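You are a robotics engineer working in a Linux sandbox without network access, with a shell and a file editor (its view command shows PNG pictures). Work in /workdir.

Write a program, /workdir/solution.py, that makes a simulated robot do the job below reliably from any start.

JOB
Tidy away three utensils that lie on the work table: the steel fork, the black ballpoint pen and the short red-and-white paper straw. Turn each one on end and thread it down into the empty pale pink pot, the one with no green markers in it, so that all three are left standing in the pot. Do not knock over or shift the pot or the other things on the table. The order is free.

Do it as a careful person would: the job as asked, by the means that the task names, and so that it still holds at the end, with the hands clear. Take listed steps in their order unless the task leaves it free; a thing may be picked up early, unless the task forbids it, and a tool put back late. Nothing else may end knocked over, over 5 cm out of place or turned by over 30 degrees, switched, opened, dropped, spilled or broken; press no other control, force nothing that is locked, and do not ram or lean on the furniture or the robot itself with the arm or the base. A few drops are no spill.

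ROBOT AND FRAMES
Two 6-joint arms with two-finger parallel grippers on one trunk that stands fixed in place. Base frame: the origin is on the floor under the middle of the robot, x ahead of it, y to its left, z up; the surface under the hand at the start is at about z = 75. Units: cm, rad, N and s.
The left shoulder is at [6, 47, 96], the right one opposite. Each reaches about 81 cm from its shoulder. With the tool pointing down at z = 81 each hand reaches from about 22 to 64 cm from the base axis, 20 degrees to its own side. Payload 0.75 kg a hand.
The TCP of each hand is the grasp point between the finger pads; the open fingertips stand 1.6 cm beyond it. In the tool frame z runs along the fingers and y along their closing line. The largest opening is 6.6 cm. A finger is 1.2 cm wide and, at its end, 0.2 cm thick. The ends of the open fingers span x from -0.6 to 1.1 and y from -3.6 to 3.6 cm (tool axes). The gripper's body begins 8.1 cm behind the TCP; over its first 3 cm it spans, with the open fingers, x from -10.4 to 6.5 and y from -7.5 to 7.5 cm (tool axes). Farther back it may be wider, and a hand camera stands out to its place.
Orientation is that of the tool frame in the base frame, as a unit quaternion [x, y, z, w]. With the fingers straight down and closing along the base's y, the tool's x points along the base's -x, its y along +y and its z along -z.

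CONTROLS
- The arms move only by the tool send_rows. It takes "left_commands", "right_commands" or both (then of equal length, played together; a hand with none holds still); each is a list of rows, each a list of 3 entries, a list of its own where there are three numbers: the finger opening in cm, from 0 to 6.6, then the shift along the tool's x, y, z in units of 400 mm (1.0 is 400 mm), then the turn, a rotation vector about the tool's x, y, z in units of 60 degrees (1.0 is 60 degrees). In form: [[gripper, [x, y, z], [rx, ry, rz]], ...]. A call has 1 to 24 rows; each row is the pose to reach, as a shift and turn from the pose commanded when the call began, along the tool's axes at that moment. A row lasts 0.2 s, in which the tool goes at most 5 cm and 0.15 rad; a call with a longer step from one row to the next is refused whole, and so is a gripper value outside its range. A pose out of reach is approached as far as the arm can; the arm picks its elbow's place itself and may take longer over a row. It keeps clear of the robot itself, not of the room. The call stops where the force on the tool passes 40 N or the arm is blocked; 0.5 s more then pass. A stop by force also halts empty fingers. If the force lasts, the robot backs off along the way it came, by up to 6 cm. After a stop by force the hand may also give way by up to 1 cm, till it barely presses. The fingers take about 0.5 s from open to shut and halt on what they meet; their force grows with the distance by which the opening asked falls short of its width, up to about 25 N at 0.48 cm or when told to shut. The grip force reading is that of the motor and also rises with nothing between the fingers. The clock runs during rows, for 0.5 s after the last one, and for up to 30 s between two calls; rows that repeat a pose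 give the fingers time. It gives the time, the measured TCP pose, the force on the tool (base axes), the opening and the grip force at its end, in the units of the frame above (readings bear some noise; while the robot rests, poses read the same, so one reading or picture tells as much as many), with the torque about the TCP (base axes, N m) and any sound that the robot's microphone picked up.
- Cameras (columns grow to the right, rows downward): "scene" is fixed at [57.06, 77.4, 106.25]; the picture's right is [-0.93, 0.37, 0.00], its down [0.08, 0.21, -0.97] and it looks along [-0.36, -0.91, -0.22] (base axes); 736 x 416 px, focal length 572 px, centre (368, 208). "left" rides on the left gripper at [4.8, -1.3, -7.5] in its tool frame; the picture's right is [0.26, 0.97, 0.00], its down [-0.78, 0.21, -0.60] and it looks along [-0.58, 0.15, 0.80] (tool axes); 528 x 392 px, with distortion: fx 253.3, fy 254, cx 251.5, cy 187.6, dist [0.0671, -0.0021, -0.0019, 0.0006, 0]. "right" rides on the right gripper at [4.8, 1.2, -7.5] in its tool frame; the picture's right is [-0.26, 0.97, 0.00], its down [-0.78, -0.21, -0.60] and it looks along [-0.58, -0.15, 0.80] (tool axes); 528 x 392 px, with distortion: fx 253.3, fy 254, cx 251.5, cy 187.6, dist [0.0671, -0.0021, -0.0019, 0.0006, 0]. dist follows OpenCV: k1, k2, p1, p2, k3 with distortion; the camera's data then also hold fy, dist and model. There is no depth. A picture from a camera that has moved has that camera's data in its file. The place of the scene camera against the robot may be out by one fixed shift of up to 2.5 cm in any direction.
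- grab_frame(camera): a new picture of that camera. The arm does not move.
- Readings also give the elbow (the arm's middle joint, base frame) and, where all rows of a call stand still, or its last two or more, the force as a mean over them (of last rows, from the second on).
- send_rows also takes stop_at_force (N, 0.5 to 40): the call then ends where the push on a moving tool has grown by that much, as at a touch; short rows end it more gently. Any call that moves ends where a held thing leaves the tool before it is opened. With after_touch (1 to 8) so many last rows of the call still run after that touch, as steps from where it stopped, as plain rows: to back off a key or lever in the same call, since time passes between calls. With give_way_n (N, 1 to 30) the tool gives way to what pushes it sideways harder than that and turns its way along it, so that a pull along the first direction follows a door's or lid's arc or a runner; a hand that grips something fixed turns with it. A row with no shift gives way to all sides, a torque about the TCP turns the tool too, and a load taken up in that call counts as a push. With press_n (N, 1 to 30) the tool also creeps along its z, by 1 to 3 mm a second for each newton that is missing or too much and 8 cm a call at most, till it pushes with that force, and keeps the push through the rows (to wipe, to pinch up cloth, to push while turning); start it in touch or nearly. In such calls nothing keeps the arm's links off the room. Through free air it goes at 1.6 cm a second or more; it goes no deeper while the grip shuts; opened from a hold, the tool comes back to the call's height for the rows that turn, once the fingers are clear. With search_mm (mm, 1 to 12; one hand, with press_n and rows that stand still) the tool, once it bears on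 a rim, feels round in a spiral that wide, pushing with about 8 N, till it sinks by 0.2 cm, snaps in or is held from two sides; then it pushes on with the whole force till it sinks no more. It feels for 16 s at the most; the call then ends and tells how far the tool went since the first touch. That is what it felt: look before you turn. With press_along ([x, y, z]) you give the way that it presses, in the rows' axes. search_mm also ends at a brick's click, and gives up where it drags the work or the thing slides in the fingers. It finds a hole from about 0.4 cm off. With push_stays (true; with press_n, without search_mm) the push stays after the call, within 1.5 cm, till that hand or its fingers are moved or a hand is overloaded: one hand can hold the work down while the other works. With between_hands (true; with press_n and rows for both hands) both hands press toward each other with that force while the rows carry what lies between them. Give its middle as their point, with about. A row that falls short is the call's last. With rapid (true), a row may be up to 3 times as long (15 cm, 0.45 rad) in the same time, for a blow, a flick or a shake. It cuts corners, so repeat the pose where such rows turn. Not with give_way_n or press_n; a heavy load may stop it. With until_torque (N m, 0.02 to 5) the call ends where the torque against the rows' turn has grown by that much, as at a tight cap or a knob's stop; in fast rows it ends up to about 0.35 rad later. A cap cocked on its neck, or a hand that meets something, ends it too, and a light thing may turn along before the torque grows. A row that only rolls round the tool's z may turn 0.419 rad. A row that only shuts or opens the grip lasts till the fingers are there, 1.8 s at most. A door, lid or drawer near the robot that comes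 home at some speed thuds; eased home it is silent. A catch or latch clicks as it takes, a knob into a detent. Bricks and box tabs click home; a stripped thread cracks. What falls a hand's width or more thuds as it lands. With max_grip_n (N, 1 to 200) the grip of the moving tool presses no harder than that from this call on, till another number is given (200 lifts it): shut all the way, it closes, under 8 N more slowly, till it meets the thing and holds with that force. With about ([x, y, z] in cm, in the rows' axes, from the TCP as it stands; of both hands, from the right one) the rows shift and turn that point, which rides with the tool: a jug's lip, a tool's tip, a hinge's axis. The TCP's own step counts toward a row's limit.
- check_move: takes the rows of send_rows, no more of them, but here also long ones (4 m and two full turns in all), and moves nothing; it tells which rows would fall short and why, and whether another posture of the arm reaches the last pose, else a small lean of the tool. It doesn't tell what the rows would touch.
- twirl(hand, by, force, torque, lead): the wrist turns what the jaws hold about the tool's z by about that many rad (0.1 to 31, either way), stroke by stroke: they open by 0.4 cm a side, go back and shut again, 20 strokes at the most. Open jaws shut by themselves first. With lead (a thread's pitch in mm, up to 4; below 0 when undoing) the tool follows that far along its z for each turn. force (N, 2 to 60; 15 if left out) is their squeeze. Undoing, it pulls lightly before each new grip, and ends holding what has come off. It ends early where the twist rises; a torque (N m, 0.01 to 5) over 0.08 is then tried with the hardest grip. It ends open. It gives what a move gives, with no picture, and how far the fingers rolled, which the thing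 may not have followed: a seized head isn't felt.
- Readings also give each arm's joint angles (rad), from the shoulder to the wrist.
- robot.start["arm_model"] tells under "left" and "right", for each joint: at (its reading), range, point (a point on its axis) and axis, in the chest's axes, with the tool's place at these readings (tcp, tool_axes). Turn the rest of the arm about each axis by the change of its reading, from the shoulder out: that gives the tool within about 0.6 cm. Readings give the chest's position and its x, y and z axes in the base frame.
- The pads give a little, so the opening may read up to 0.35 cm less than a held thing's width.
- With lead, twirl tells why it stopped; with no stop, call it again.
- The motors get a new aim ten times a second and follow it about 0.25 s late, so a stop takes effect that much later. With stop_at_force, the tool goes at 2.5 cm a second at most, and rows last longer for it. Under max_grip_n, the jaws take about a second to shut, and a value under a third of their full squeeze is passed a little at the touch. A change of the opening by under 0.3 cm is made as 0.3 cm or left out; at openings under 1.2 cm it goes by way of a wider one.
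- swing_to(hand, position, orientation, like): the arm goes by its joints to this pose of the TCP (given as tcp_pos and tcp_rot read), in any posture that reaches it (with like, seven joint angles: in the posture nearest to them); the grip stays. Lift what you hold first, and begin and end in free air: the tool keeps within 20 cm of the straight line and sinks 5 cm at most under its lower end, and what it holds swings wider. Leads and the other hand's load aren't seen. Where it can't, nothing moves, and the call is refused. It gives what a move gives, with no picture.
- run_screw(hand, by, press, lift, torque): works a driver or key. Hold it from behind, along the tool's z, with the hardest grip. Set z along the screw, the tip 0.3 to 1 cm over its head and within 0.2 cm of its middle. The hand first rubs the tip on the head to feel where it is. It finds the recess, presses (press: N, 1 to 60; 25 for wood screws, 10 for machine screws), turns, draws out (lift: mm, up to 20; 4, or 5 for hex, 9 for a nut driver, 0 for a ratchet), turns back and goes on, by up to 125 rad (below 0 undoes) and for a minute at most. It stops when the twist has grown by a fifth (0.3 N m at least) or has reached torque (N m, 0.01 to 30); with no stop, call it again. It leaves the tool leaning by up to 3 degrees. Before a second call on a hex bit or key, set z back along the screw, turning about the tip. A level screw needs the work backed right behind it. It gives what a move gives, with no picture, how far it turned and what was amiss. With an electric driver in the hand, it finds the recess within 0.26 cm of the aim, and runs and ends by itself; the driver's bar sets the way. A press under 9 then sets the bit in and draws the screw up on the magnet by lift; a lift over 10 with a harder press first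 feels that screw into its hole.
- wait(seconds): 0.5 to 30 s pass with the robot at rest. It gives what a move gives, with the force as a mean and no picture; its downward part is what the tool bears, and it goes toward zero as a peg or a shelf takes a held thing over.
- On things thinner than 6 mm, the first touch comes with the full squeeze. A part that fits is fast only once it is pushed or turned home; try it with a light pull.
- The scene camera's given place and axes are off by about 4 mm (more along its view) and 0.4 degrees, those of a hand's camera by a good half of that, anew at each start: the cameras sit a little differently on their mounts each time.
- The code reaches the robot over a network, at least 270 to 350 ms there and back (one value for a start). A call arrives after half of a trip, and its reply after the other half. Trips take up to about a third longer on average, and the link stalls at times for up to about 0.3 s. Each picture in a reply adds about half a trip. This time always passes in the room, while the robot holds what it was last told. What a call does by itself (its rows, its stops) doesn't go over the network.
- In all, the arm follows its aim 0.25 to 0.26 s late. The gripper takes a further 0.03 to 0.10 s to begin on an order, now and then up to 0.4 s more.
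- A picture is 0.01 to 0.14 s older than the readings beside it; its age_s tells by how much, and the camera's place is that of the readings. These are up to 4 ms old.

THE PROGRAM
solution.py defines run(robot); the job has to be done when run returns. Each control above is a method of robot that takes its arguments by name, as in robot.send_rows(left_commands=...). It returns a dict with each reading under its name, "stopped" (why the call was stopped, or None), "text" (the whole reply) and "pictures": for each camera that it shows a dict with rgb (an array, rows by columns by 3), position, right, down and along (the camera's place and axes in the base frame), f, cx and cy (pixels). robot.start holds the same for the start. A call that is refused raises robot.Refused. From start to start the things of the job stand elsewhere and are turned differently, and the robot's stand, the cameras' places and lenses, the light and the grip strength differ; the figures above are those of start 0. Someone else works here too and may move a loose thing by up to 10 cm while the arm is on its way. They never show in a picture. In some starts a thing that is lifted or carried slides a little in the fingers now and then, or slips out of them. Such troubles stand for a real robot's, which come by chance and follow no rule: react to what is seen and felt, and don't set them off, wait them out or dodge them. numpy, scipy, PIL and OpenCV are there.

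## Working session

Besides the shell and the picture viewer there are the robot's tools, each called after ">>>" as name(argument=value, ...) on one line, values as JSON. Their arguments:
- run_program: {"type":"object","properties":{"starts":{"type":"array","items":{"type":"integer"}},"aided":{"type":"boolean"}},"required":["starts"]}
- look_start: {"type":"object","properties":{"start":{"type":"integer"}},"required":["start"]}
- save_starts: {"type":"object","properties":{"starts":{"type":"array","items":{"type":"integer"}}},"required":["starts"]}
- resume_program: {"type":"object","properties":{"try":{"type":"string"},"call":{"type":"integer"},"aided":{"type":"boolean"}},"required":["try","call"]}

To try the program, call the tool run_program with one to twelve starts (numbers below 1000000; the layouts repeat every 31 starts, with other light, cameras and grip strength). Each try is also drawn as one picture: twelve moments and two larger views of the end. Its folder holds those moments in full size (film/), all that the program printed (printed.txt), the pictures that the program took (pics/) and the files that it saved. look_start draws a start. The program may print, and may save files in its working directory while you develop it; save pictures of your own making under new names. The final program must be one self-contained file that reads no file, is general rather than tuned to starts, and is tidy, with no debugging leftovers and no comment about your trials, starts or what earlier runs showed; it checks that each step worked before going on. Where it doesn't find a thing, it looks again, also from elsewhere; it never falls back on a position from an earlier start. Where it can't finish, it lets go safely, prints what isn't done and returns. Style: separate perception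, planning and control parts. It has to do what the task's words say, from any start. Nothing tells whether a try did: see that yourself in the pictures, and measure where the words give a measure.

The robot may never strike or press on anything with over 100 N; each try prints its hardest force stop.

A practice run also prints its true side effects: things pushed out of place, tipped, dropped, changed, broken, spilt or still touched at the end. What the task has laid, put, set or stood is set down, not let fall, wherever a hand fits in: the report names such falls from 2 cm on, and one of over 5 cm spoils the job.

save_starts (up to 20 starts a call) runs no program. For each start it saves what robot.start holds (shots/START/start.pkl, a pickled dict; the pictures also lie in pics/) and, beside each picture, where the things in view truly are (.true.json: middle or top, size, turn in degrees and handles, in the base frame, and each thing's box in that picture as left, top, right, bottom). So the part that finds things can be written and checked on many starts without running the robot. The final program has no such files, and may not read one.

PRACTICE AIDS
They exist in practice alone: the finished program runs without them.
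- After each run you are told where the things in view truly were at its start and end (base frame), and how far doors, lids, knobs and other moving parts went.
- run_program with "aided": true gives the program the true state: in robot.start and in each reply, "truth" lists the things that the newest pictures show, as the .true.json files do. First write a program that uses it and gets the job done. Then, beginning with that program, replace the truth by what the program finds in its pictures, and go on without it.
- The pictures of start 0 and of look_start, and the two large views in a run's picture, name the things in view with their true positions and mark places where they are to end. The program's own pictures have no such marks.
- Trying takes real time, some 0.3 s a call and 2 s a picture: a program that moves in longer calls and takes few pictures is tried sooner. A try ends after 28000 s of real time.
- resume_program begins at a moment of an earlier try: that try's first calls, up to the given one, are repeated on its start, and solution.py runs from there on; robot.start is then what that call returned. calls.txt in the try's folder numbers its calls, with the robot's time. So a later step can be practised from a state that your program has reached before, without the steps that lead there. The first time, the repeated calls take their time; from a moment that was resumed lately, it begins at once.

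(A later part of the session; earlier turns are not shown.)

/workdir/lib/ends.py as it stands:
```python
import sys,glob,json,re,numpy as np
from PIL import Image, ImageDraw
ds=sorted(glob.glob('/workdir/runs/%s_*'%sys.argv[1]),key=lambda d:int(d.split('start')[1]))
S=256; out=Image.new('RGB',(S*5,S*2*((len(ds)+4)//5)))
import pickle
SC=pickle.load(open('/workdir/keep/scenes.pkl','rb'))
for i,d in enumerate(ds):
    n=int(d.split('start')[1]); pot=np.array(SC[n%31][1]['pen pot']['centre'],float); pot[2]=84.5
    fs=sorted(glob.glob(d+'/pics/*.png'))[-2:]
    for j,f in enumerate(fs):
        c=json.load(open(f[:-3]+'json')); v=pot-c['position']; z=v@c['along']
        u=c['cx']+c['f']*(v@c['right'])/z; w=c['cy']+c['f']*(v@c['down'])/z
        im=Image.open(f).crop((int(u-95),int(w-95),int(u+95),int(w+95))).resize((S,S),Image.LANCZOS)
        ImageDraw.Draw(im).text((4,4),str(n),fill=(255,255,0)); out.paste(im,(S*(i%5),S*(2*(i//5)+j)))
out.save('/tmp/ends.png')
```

>>> run_program(starts=[340,142])

```text
start 340: the program ran to its end; ended at 402 s after 183 calls; force stops 0; side effects: none; picture: runs/045_start340/film.png
truly, at the start (base frame, cm): fork middle [33.0, -30.8, 75.8], turned -45.0 degrees; pot top [37.3, -3.3, 75.7], turned -19.0 degrees; ballpoint pen middle [47.6, 8.9, 75.4], turned 178.0 degrees; paper straw middle [57.1, -29.1, 75.6], turned -137.0 degrees; record card middle [43.3, -34.2, 75.1], turned -133.0 degrees; pen pot middle [37.3, -3.3, 79.4], turned -19.0 degrees; jigger middle [50.9, -44.2, 79.3], turned -135.0 degrees; instruction card middle [56.4, -26.3, 75.2], turned -135.0 degrees; scent menu middle [57.3, -26.2, 75.1], turned -136.0 degrees; scent strip middle [61.7, -34.7, 75.2], turned 50.0 degrees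; metal sheet middle [60.6, -21.9, 75.0], turned -134.0 degrees; spray button middle [34.0, -61.4, 85.4], slid to -0.0 (shut 0.0, open 0.4); wipe sachet middle [47.8, -52.5, 75.1], turned 127.0 degrees; crumpled tissue middle [55.7, -49.0, 76.3]; spray head middle [34.0, -61.4, 80.1], turned -95.0 degrees; scent strip middle [64.3, -38.5, 75.0], turned 53.0 degrees
truly, at the end (base frame, cm): fork middle [39.8, -2.3, 83.1], turned -179.0 degrees; pot top [37.3, -3.3, 75.7], turned -19.0 degrees; ballpoint pen middle [37.7, -4.9, 82.4], turned -86.0 degrees; paper straw middle [38.2, -4.4, 80.3], turned 28.0 degrees; spray button middle [34.0, -61.4, 85.4], slid to -0.0 (shut 0.0, open 0.4); spray head middle [34.0, -61.4, 80.1], turned -95.0 degrees; spray bottle middle [34.0, -61.4, 79.0], turned -95.0 degrees; jigger middle [50.9, -44.2, 79.3], turned -135.0 degrees; wipe sachet middle [47.8, -52.5, 75.1], turned 127.0 degrees; scent strip middle [23.6, -73.0, 78.3], turned -165.0 degrees; record card middle [43.3, -34.2, 75.1], turned -133.0 degrees; dish with the black cherry strip middle [28.8, -72.7, 76.5], turned -135.0 degrees; scent strip middle [25.4, -75.2, 77.9], turned -145.0 degrees; scent strip middle [26.2, -76.4, 78.0], turned -142.0 degrees; crumpled tissue middle [55.7, -49.0, 76.3]; scent strip middle [29.1, -75.3, 75.5], turned -157.0 degrees
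truly, parts that move: spray button slides from 0 (shut) to 4 (open) mm: -0 at the start, -0 to -0 on the way, -0 at the end
fork: the right arm was stopped: stopped in row 6 (right hand): the held thing left the tool; the commanded pose is now the measured one
fork: the right arm was stopped: stopped in row 6 (right hand): the held thing left the tool; the commanded pose is now the measured one
fork: it seems to have been moved
All three stand in the pot.

start 142: the program ran to its end; ended at 277 s after 128 calls; force stops 0; side effects: none; picture: runs/045_start142/film.png
truly, at the start (base frame, cm): fork middle [45.1, -13.5, 75.8], turned 0.0 degrees; pot top [30.6, 11.5, 75.7], turned 89.0 degrees; ballpoint pen middle [37.6, 16.5, 75.4], turned -89.0 degrees; paper straw middle [59.2, 4.2, 75.6], turned -45.0 degrees; pen pot middle [30.6, 11.5, 79.4], turned 89.0 degrees; used glove middle [54.1, 19.8, 76.4]; scent menu middle [57.0, 19.7, 75.1], turned -88.0 degrees; metal sheet middle [58.3, 12.4, 75.0], turned -89.0 degrees; instruction card middle [58.5, 6.3, 75.2], turned -90.0 degrees; scent menu middle [59.0, 7.0, 75.1], turned -91.0 degrees; record card middle [54.8, -8.6, 75.1], turned -88.0 degrees; ink pad middle [51.0, 47.5, 75.8], turned -90.0 degrees; mixing glass middle [74.1, 19.6, 83.2], turned -90.0 degrees; rubber stamp middle [44.5, 58.5, 78.9], turned -90.0 degrees
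truly, at the end (base frame, cm): fork middle [29.9, 14.1, 83.0], turned -87.0 degrees; pot top [30.6, 11.5, 75.7], turned 89.0 degrees; ballpoint pen middle [32.0, 12.9, 82.4], turned -170.0 degrees; paper straw middle [32.2, 11.0, 80.6], turned 173.0 degrees; ink pad middle [51.0, 47.5, 75.8], turned -90.0 degrees
truly, parts that move: dial turns from 0 (shut) to 355 (open) degrees: 0 at the start, 0 to 0 on the way, 0 at the end; spray button slides from 0 (shut) to 4 (open) mm: -0 at the start, -0 to -0 on the way, -0 at the end
All three stand in the pot.
```

>>> run_program(starts=[402,403,404,405,406,407,408,409,410,411])

```text
start 402: the program ran to its end; ended at 283 s after 131 calls; force stops 0; side effects: none; picture: runs/046_start402/film.png
truly, at the start (base frame, cm): fork middle [33.0, -30.8, 75.8], turned -45.0 degrees; pot top [37.3, -3.3, 75.7], turned -19.0 degrees; ballpoint pen middle [47.6, 8.9, 75.4], turned 178.0 degrees; paper straw middle [57.1, -29.1, 75.6], turned -137.0 degrees; jigger middle [50.9, -44.2, 79.3], turned -135.0 degrees; record card middle [43.3, -34.2, 75.1], turned -133.0 degrees; pen pot middle [37.3, -3.3, 79.4], turned -19.0 degrees; spray button middle [34.0, -61.4, 85.4], slid to -0.0 (shut 0.0, open 0.4); crumpled tissue middle [55.7, -49.0, 76.3]; wipe sachet middle [47.8, -52.5, 75.1], turned 127.0 degrees; spray head middle [34.0, -61.4, 80.1], turned -95.0 degrees; instruction card middle [56.4, -26.3, 75.2], turned -135.0 degrees; scent menu middle [57.3, -26.2, 75.1], turned -136.0 degrees; scent strip middle [61.7, -34.7, 75.2], turned 50.0 degrees; scent strip middle [64.3, -38.5, 75.0], turned 53.0 degrees; spray bottle middle [34.0, -61.4, 79.0], turned -95.0 degrees
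truly, at the end (base frame, cm): fork middle [39.9, -2.8, 83.0], turned 178.0 degrees; pot top [37.3, -3.2, 75.7], turned -19.0 degrees; ballpoint pen middle [37.8, -5.0, 82.3], turned -100.0 degrees; paper straw middle [38.2, -4.9, 80.3], turned 19.0 degrees; spray button middle [34.0, -61.4, 85.4], slid to -0.0 (shut 0.0, open 0.4); spray head middle [34.0, -61.4, 80.1], turned -95.0 degrees; spray bottle middle [34.0, -61.4, 79.0], turned -95.0 degrees; jigger middle [50.9, -44.2, 79.3], turned -135.0 degrees; wipe sachet middle [47.8, -52.5, 75.1], turned 127.0 degrees; scent strip middle [23.6, -73.0, 78.3], turned -165.0 degrees; record card middle [43.3, -34.2, 75.1], turned -133.0 degrees; dish with the black cherry strip middle [28.8, -72.7, 76.5], turned -135.0 degrees; scent strip middle [25.4, -75.2, 77.9], turned -145.0 degrees; scent strip middle [26.2, -76.4, 78.0], turned -142.0 degrees; scent strip middle [29.1, -75.3, 75.5], turned -157.0 degrees; crumpled tissue middle [55.7, -49.0, 76.3]
truly, parts that move: spray button slides from 0 (shut) to 4 (open) mm: -0 at the start, -0 to -0 on the way, -0 at the end
All three stand in the pot.

start 403: the program ran to its end; ended at 270 s after 125 calls; force stops 0; side effects: none; picture: runs/046_start403/film.png
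truly, at the start (base frame, cm): fork middle [45.1, -8.5, 75.8], turned 0.0 degrees; pot top [28.2, 10.5, 75.7], turned 129.0 degrees; ballpoint pen middle [26.6, 24.7, 75.4], turned 39.0 degrees; paper straw middle [54.4, 9.0, 75.6], turned 28.0 degrees; pen pot middle [28.2, 10.5, 79.4], turned 129.0 degrees; record card middle [54.8, -3.6, 75.1], turned -88.0 degrees; used glove middle [54.1, 24.8, 76.4]; scent menu middle [57.0, 24.7, 75.1], turned -88.0 degrees; instruction card middle [58.5, 11.3, 75.2], turned -90.0 degrees; metal sheet middle [58.3, 17.4, 75.0], turned -89.0 degrees; scent menu middle [59.0, 12.0, 75.1], turned -91.0 degrees; jigger middle [67.3, -5.3, 79.3], turned -90.0 degrees; ink pad middle [51.0, 52.5, 75.8], turned -90.0 degrees; scent strip middle [68.2, 9.1, 75.2], turned 95.0 degrees; spray button middle [67.5, -29.4, 85.4], slid to -0.0 (shut 0.0, open 0.4)
truly, at the end (base frame, cm): fork middle [29.1, 12.9, 82.9], turned -120.0 degrees; pot top [28.2, 10.5, 75.7], turned 129.0 degrees; ballpoint pen middle [30.2, 11.2, 82.6], turned -6.0 degrees; paper straw middle [29.5, 10.2, 80.5], turned 179.0 degrees
truly, parts that move: spray button slides from 0 (shut) to 4 (open) mm: -0 at the start, -0 to -0 on the way, -0 at the end; dial turns from 0 (shut) to 355 (open) degrees: 0 at the start, 0 to 0 on the way, 0 at the end
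All three stand in the pot.

start 404: the program ran to its end; ended at 267 s after 129 calls; force stops 0; side effects: none; picture: runs/046_start404/film.png
truly, at the start (base frame, cm): fork middle [45.1, -3.5, 75.8], turned 0.0 degrees; pot top [34.0, 10.4, 75.7], turned 180.0 degrees; ballpoint pen middle [30.9, 38.4, 75.4], turned -63.0 degrees; paper straw middle [58.0, 12.3, 75.6], turned 174.0 degrees; pen pot middle [34.0, 10.4, 79.4], turned 180.0 degrees; record card middle [54.8, 1.4, 75.1], turned -88.0 degrees; used glove middle [54.1, 29.8, 76.4]; instruction card middle [58.5, 16.3, 75.2], turned -90.0 degrees; jigger middle [67.3, -0.2, 79.3], turned -90.0 degrees; scent menu middle [59.0, 17.0, 75.1], turned -91.0 degrees; scent menu middle [57.0, 29.7, 75.1], turned -88.0 degrees; metal sheet middle [58.3, 22.4, 75.0], turned -89.0 degrees; spray button middle [67.5, -24.4, 85.4], slid to -0.0 (shut 0.0, open 0.4); spray head middle [67.5, -24.4, 80.1], turned -50.0 degrees; ink pad middle [51.0, 57.5, 75.8], turned -90.0 degrees; scent strip middle [68.2, 14.1, 75.2], turned 95.0 degrees
truly, at the end (base frame, cm): fork middle [36.5, 9.8, 82.9], turned 172.0 degrees; pot top [34.0, 10.4, 75.7], turned 180.0 degrees; ballpoint pen middle [35.7, 11.4, 82.4], turned -4.0 degrees; paper straw middle [35.6, 11.1, 80.5], turned -24.0 degrees; metal sheet middle [57.9, -58.8, 75.1], turned -93.0 degrees; used glove middle [54.1, 29.8, 76.4]
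truly, parts that move: spray button slides from 0 (shut) to 4 (open) mm: -0 at the start, -0 to -0 on the way, -0 at the end; dial turns from 0 (shut) to 355 (open) degrees: 0 at the start, 0 to 0 on the way, 0 at the end
All three stand in the pot.

start 405: the program ran to its end; ended at 276 s after 126 calls; force stops 0; side effects: none; picture: runs/046_start405/film.png
truly, at the start (base frame, cm): fork middle [45.1, -8.5, 75.8], turned 0.0 degrees; pot top [27.0, 16.5, 75.7], turned 3.0 degrees; ballpoint pen middle [34.1, 39.7, 75.4], turned -61.0 degrees; paper straw middle [57.0, 15.8, 75.6], turned 16.0 degrees; pen pot middle [27.0, 16.5, 79.4], turned 3.0 degrees; used glove middle [54.1, 24.8, 76.4]; record card middle [54.8, -3.6, 75.1], turned -88.0 degrees; scent menu middle [57.0, 24.7, 75.1], turned -88.0 degrees; ink pad middle [51.0, 52.5, 75.8], turned -90.0 degrees; instruction card middle [58.5, 11.3, 75.2], turned -90.0 degrees; metal sheet middle [58.3, 17.4, 75.0], turned -89.0 degrees; scent menu middle [59.0, 12.0, 75.1], turned -91.0 degrees; rubber stamp middle [44.5, 63.5, 78.9], turned -90.0 degrees; jigger middle [67.3, -5.2, 79.3], turned -90.0 degrees; mixing glass middle [74.1, 24.6, 83.2], turned -90.0 degrees; scent strip middle [68.2, 9.1, 75.2], turned 95.0 degrees
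truly, at the end (base frame, cm): fork middle [26.5, 19.0, 82.9], turned -86.0 degrees; pot top [27.0, 16.5, 75.7], turned 3.0 degrees; ballpoint pen middle [28.8, 16.9, 82.4], turned -16.0 degrees; paper straw middle [28.5, 15.9, 80.6], turned 162.0 degrees; rubber stamp middle [44.5, 63.5, 78.9], turned -90.0 degrees; ink pad middle [51.0, 52.5, 75.8], turned -90.0 degrees; pen pot middle [27.0, 16.5, 79.4], turned 3.0 degrees; candle jar middle [63.9, -55.1, 79.8], turned -20.0 degrees; metal sheet middle [57.9, -63.8, 75.1], turned -93.0 degrees
truly, parts that move: dial turns from 0 (shut) to 355 (open) degrees: 0 at the start, 0 to 0 on the way, 0 at the end; spray button slides from 0 (shut) to 4 (open) mm: -0 at the start, -0 to -0 on the way, -0 at the end
All three stand in the pot.

start 406: the program ran to its end; ended at 306 s after 147 calls; force stops 0; side effects: none; picture: runs/046_start406/film.png
truly, at the start (base frame, cm): fork middle [45.1, -3.5, 75.8], turned 0.0 degrees; pot top [37.9, 4.2, 75.7], turned 90.0 degrees; ballpoint pen middle [30.1, 43.4, 75.4], turned 7.0 degrees; paper straw middle [54.0, 15.9, 75.6], turned -150.0 degrees; pen pot middle [37.9, 4.2, 79.4], turned 90.0 degrees; used glove middle [54.1, 29.8, 76.4]; ink pad middle [51.0, 57.5, 75.8], turned -90.0 degrees; scent menu middle [57.0, 29.7, 75.1], turned -88.0 degrees; rubber stamp middle [44.5, 68.5, 78.9], turned -90.0 degrees; metal sheet middle [58.3, 22.4, 75.0], turned -89.0 degrees; record card middle [54.8, 1.4, 75.1], turned -88.0 degrees; instruction card middle [58.5, 16.3, 75.2], turned -90.0 degrees; gift card middle [56.0, 69.5, 75.0], turned -86.0 degrees; dial middle [47.0, 77.5, 79.8], turned to 0.0 degrees (shut 0.0, open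 355.0); mixing glass middle [74.1, 29.6, 83.2], turned -90.0 degrees; kitchen timer middle [47.0, 77.5, 76.7], turned -90.0 degrees
truly, at the end (base frame, cm): fork middle [39.9, 4.3, 83.4], turned 165.0 degrees; pot top [37.9, 4.2, 75.7], turned 90.0 degrees; ballpoint pen middle [39.5, 3.5, 82.3], turned -4.0 degrees; paper straw middle [38.9, 5.1, 80.5], turned 85.0 degrees; ink pad middle [51.0, 57.5, 75.8], turned -90.0 degrees; metal sheet middle [57.9, -58.8, 75.1], turned -93.0 degrees; used glove middle [54.2, 29.8, 76.4]
truly, parts that move: dial turns from 0 (shut) to 355 (open) degrees: 0 at the start, 0 to 0 on the way, 0 at the end; spray button slides from 0 (shut) to 4 (open) mm: -0 at the start, -0 to -0 on the way, -0 at the end
All three stand in the pot.

start 407: the program ran to its end; ended at 330 s after 144 calls; force stops 0; side effects: none; picture: runs/046_start407/film.png
truly, at the start (base frame, cm): fork middle [45.1, -8.5, 75.8], turned 0.0 degrees; pot top [28.4, 0.6, 75.7], turned 109.0 degrees; ballpoint pen middle [35.6, 34.3, 75.4], turned 178.0 degrees; paper straw middle [60.4, 12.4, 75.6], turned 64.0 degrees; pen pot middle [28.4, 0.6, 79.4], turned 109.0 degrees; used glove middle [54.1, 24.8, 76.4]; scent menu middle [57.0, 24.7, 75.1], turned -88.0 degrees; metal sheet middle [58.3, 17.4, 75.0], turned -89.0 degrees; instruction card middle [58.5, 11.3, 75.2], turned -90.0 degrees; scent menu middle [59.0, 12.0, 75.1], turned -91.0 degrees; record card middle [54.8, -3.6, 75.1], turned -88.0 degrees; ink pad middle [51.0, 52.5, 75.8], turned -90.0 degrees
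truly, at the end (base frame, cm): fork middle [30.7, 1.9, 82.9], turned -160.0 degrees; pot top [28.4, 0.6, 75.7], turned 109.0 degrees; ballpoint pen middle [30.5, -0.1, 82.7], turned 165.0 degrees; paper straw middle [29.1, -0.8, 80.6], turned -93.0 degrees; ink pad middle [51.0, 52.5, 75.8], turned -90.0 degrees
truly, parts that move: dial turns from 0 (shut) to 355 (open) degrees: 0 at the start, 0 to 0 on the way, 0 at the end; spray button slides from 0 (shut) to 4 (open) mm: -0 at the start, -0 to -0 on the way, -0 at the end
straw: the left arm was stopped: stopped in row 6 (left hand): the held thing left the tool; the commanded pose is now the measured one
All three stand in the pot.

start 408: the program ran to its end; ended at 289 s after 138 calls; force stops 1, the hardest at 43 N; side effects: none; picture: runs/046_start408/film.png
truly, at the start (base frame, cm): fork middle [45.1, -3.5, 75.8], turned 0.0 degrees; pot top [37.9, 14.2, 75.7], turned 69.0 degrees; ballpoint pen middle [35.0, 41.1, 75.4], turned 9.0 degrees; paper straw middle [55.9, 16.1, 75.6], turned -165.0 degrees; pen pot middle [37.9, 14.2, 79.4], turned 69.0 degrees; used glove middle [54.1, 29.8, 76.4]; record card middle [54.8, 1.4, 75.1], turned -88.0 degrees; scent menu middle [57.0, 29.7, 75.1], turned -88.0 degrees; metal sheet middle [58.3, 22.4, 75.0], turned -89.0 degrees; jigger middle [67.3, -0.3, 79.3], turned -90.0 degrees; instruction card middle [58.5, 16.3, 75.2], turned -90.0 degrees; scent menu middle [59.0, 17.0, 75.1], turned -91.0 degrees; ink pad middle [51.0, 57.5, 75.8], turned -90.0 degrees; spray button middle [67.5, -24.4, 85.4], slid to -0.0 (shut 0.0, open 0.4); spray head middle [67.5, -24.4, 80.1], turned -50.0 degrees; mixing glass middle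 [74.1, 29.6, 83.2], turned -90.0 degrees
truly, at the end (base frame, cm): fork middle [40.3, 13.0, 83.0], turned 167.0 degrees; pot top [37.9, 14.2, 75.7], turned 69.0 degrees; ballpoint pen middle [40.1, 14.5, 82.7], turned -168.0 degrees; paper straw middle [38.8, 15.1, 80.5], turned 12.0 degrees; metal sheet middle [57.9, -58.8, 75.1], turned -93.0 degrees; used glove middle [54.2, 29.7, 76.4]
truly, parts that move: spray button slides from 0 (shut) to 4 (open) mm: -0 at the start, -0 to -0 on the way, -0 at the end; dial turns from 0 (shut) to 355 (open) degrees: 0 at the start, 0 to 0 on the way, 0 at the end
pen: the left arm was stopped: stopped in row 2 (left hand): the force on the tool passed its limit at 43 N (the readings are from after the stop); the commanded pose is now the measured one
All three stand in the pot.

start 409: the program ran to its end; ended at 282 s after 131 calls; force stops 0; side effects: none; picture: runs/046_start409/film.png
truly, at the start (base frame, cm): fork middle [45.1, -18.5, 75.8], turned 0.0 degrees; pot top [24.7, -3.8, 75.7], turned -131.0 degrees; ballpoint pen middle [26.8, 10.2, 75.4], turned 145.0 degrees; paper straw middle [53.1, -0.9, 75.6], turned -46.0 degrees; pen pot middle [24.7, -3.8, 79.4], turned -131.0 degrees; record card middle [54.8, -13.6, 75.1], turned -88.0 degrees; used glove middle [54.1, 14.8, 76.4]; scent menu middle [57.0, 14.7, 75.1], turned -88.0 degrees; metal sheet middle [58.3, 7.4, 75.0], turned -89.0 degrees; instruction card middle [58.5, 1.3, 75.2], turned -90.0 degrees; scent menu middle [59.0, 2.0, 75.1], turned -91.0 degrees; jigger middle [67.3, -15.3, 79.3], turned -90.0 degrees; spray button middle [67.5, -39.4, 85.4], slid to -0.0 (shut 0.0, open 0.4); spray head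 middle [67.5, -39.4, 80.1], turned -50.0 degrees; wipe sachet middle [70.9, -23.3, 75.1], turned 172.0 degrees; spray bottle middle [67.5, -39.4, 79.0], turned -50.0 degrees
truly, at the end (base frame, cm): fork middle [26.3, -1.7, 83.0], turned -139.0 degrees; pot top [24.7, -3.8, 75.7], turned -131.0 degrees; ballpoint pen middle [26.6, -4.2, 82.4], turned -155.0 degrees; paper straw middle [26.0, -3.2, 80.5], turned -163.0 degrees
truly, parts that move: spray button slides from 0 (shut) to 4 (open) mm: -0 at the start, -0 to -0 on the way, -0 at the end; dial turns from 0 (shut) to 355 (open) degrees: 0 at the start, 0 to 0 on the way, 0 at the end; kitchen scale tare button slides from 0 (shut) to 2 (open) mm: -0 at the start, -0 to -0 on the way, -0 at the end
All three stand in the pot.

start 410: the program ran to its end; ended at 317 s after 159 calls; force stops 0; side effects: none; picture: runs/046_start410/film.png
truly, at the start (base frame, cm): fork middle [45.1, -3.5, 75.8], turned 0.0 degrees; pot top [35.6, 18.8, 75.7], turned -18.0 degrees; ballpoint pen middle [22.7, 29.8, 75.4], turned -125.0 degrees; paper straw middle [63.3, 14.9, 75.6], turned 124.0 degrees; pen pot middle [35.6, 18.8, 79.4], turned -18.0 degrees; record card middle [54.8, 1.4, 75.1], turned -88.0 degrees; used glove middle [54.1, 29.8, 76.4]; scent menu middle [57.0, 29.7, 75.1], turned -88.0 degrees; metal sheet middle [58.3, 22.4, 75.0], turned -89.0 degrees; instruction card middle [58.5, 16.3, 75.2], turned -90.0 degrees; scent menu middle [59.0, 17.0, 75.1], turned -91.0 degrees; ink pad middle [51.0, 57.5, 75.8], turned -90.0 degrees; jigger middle [67.3, -0.2, 79.3], turned -90.0 degrees; spray button middle [67.5, -24.4, 85.4], slid to -0.0 (shut 0.0, open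 0.4); scent strip middle [68.2, 14.1, 75.2], turned 95.0 degrees; rubber stamp middle [44.5, 68.5, 78.9], turned -90.0 degrees
truly, at the end (base frame, cm): fork middle [37.1, 16.8, 83.0], turned 137.0 degrees; pot top [35.6, 18.8, 75.7], turned -18.0 degrees; ballpoint pen middle [37.4, 18.2, 82.4], turned -165.0 degrees; paper straw middle [36.1, 16.8, 80.8], turned -70.0 degrees; pen pot middle [35.6, 18.8, 79.4], turned -18.0 degrees; metal sheet middle [57.9, -58.8, 75.1], turned -93.0 degrees; used glove middle [54.3, 29.7, 76.4]
truly, parts that move: spray button slides from 0 (shut) to 4 (open) mm: -0 at the start, -0 to -0 on the way, -0 at the end; dial turns from 0 (shut) to 355 (open) degrees: 0 at the start, 0 to 0 on the way, 0 at the end
fork: the left arm was stopped: stopped in row 6 (left hand): the held thing left the tool; the commanded pose is now the measured one
fork: it seems to have been moved
All three stand in the pot.

start 411: the program ran to its end; ended at 292 s after 132 calls; force stops 0; side effects: none; picture: runs/046_start411/film.png
truly, at the start (base frame, cm): fork middle [45.1, -13.5, 75.8], turned 0.0 degrees; pot top [24.3, 2.6, 75.7], turned 100.0 degrees; ballpoint pen middle [37.0, 16.1, 75.4], turned 41.0 degrees; paper straw middle [58.7, 4.9, 75.6], turned 48.0 degrees; used glove middle [54.1, 19.8, 76.4]; pen pot middle [24.3, 2.6, 79.4], turned 100.0 degrees; scent menu middle [57.0, 19.7, 75.1], turned -88.0 degrees; ink pad middle [51.0, 47.5, 75.8], turned -90.0 degrees; metal sheet middle [58.3, 12.4, 75.0], turned -89.0 degrees; record card middle [54.8, -8.6, 75.1], turned -88.0 degrees; scent menu middle [59.0, 7.0, 75.1], turned -91.0 degrees; instruction card middle [58.5, 6.3,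 75.2], turned -90.0 degrees; mixing glass middle [74.1, 19.6, 83.2], turned -90.0 degrees; rubber stamp middle [44.5, 58.5, 78.9], turned -90.0 degrees; putty lump middle [73.5, 39.4, 75.8], turned -34.0 degrees; putty lump middle [74.5, 37.2, 75.9], turned 16.0 degrees
truly, at the end (base frame, cm): fork middle [23.8, 5.1, 82.9], turned -88.0 degrees; pot top [24.3, 2.6, 75.7], turned 100.0 degrees; ballpoint pen middle [25.9, 3.6, 82.4], turned 1.0 degrees; paper straw middle [25.7, 2.5, 80.5], turned -177.0 degrees; ink pad middle [51.0, 47.5, 75.8], turned -90.0 degrees
truly, parts that move: dial turns from 0 (shut) to 355 (open) degrees: 0 at the start, 0 to 0 on the way, 0 at the end; kitchen scale tare button slides from 0 (shut) to 2 (open) mm: -0 at the start, -0 to -0 on the way, -0 at the end; spray button slides from 0 (shut) to 4 (open) mm: -0 at the start, -0 to -0 on the way, -0 at the end
All three stand in the pot.
```

```bash
cd /workdir && md5sum solution.py && wc -l solution.py && python lib/ends.py 046; ls -la /tmp/ends.png; ls | head -50
```

```text
cc77fd206a6deb381484486ff611f7ee  solution.py
1834 solution.py
-rw-r--r-- 1 agent agent 1651186 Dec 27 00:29 /tmp/ends.png
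build.sh
exp
keep
lib
pics
res.txt
runs
sheet.py
shots
solution.py
src
start0
tool_list.py
v
```

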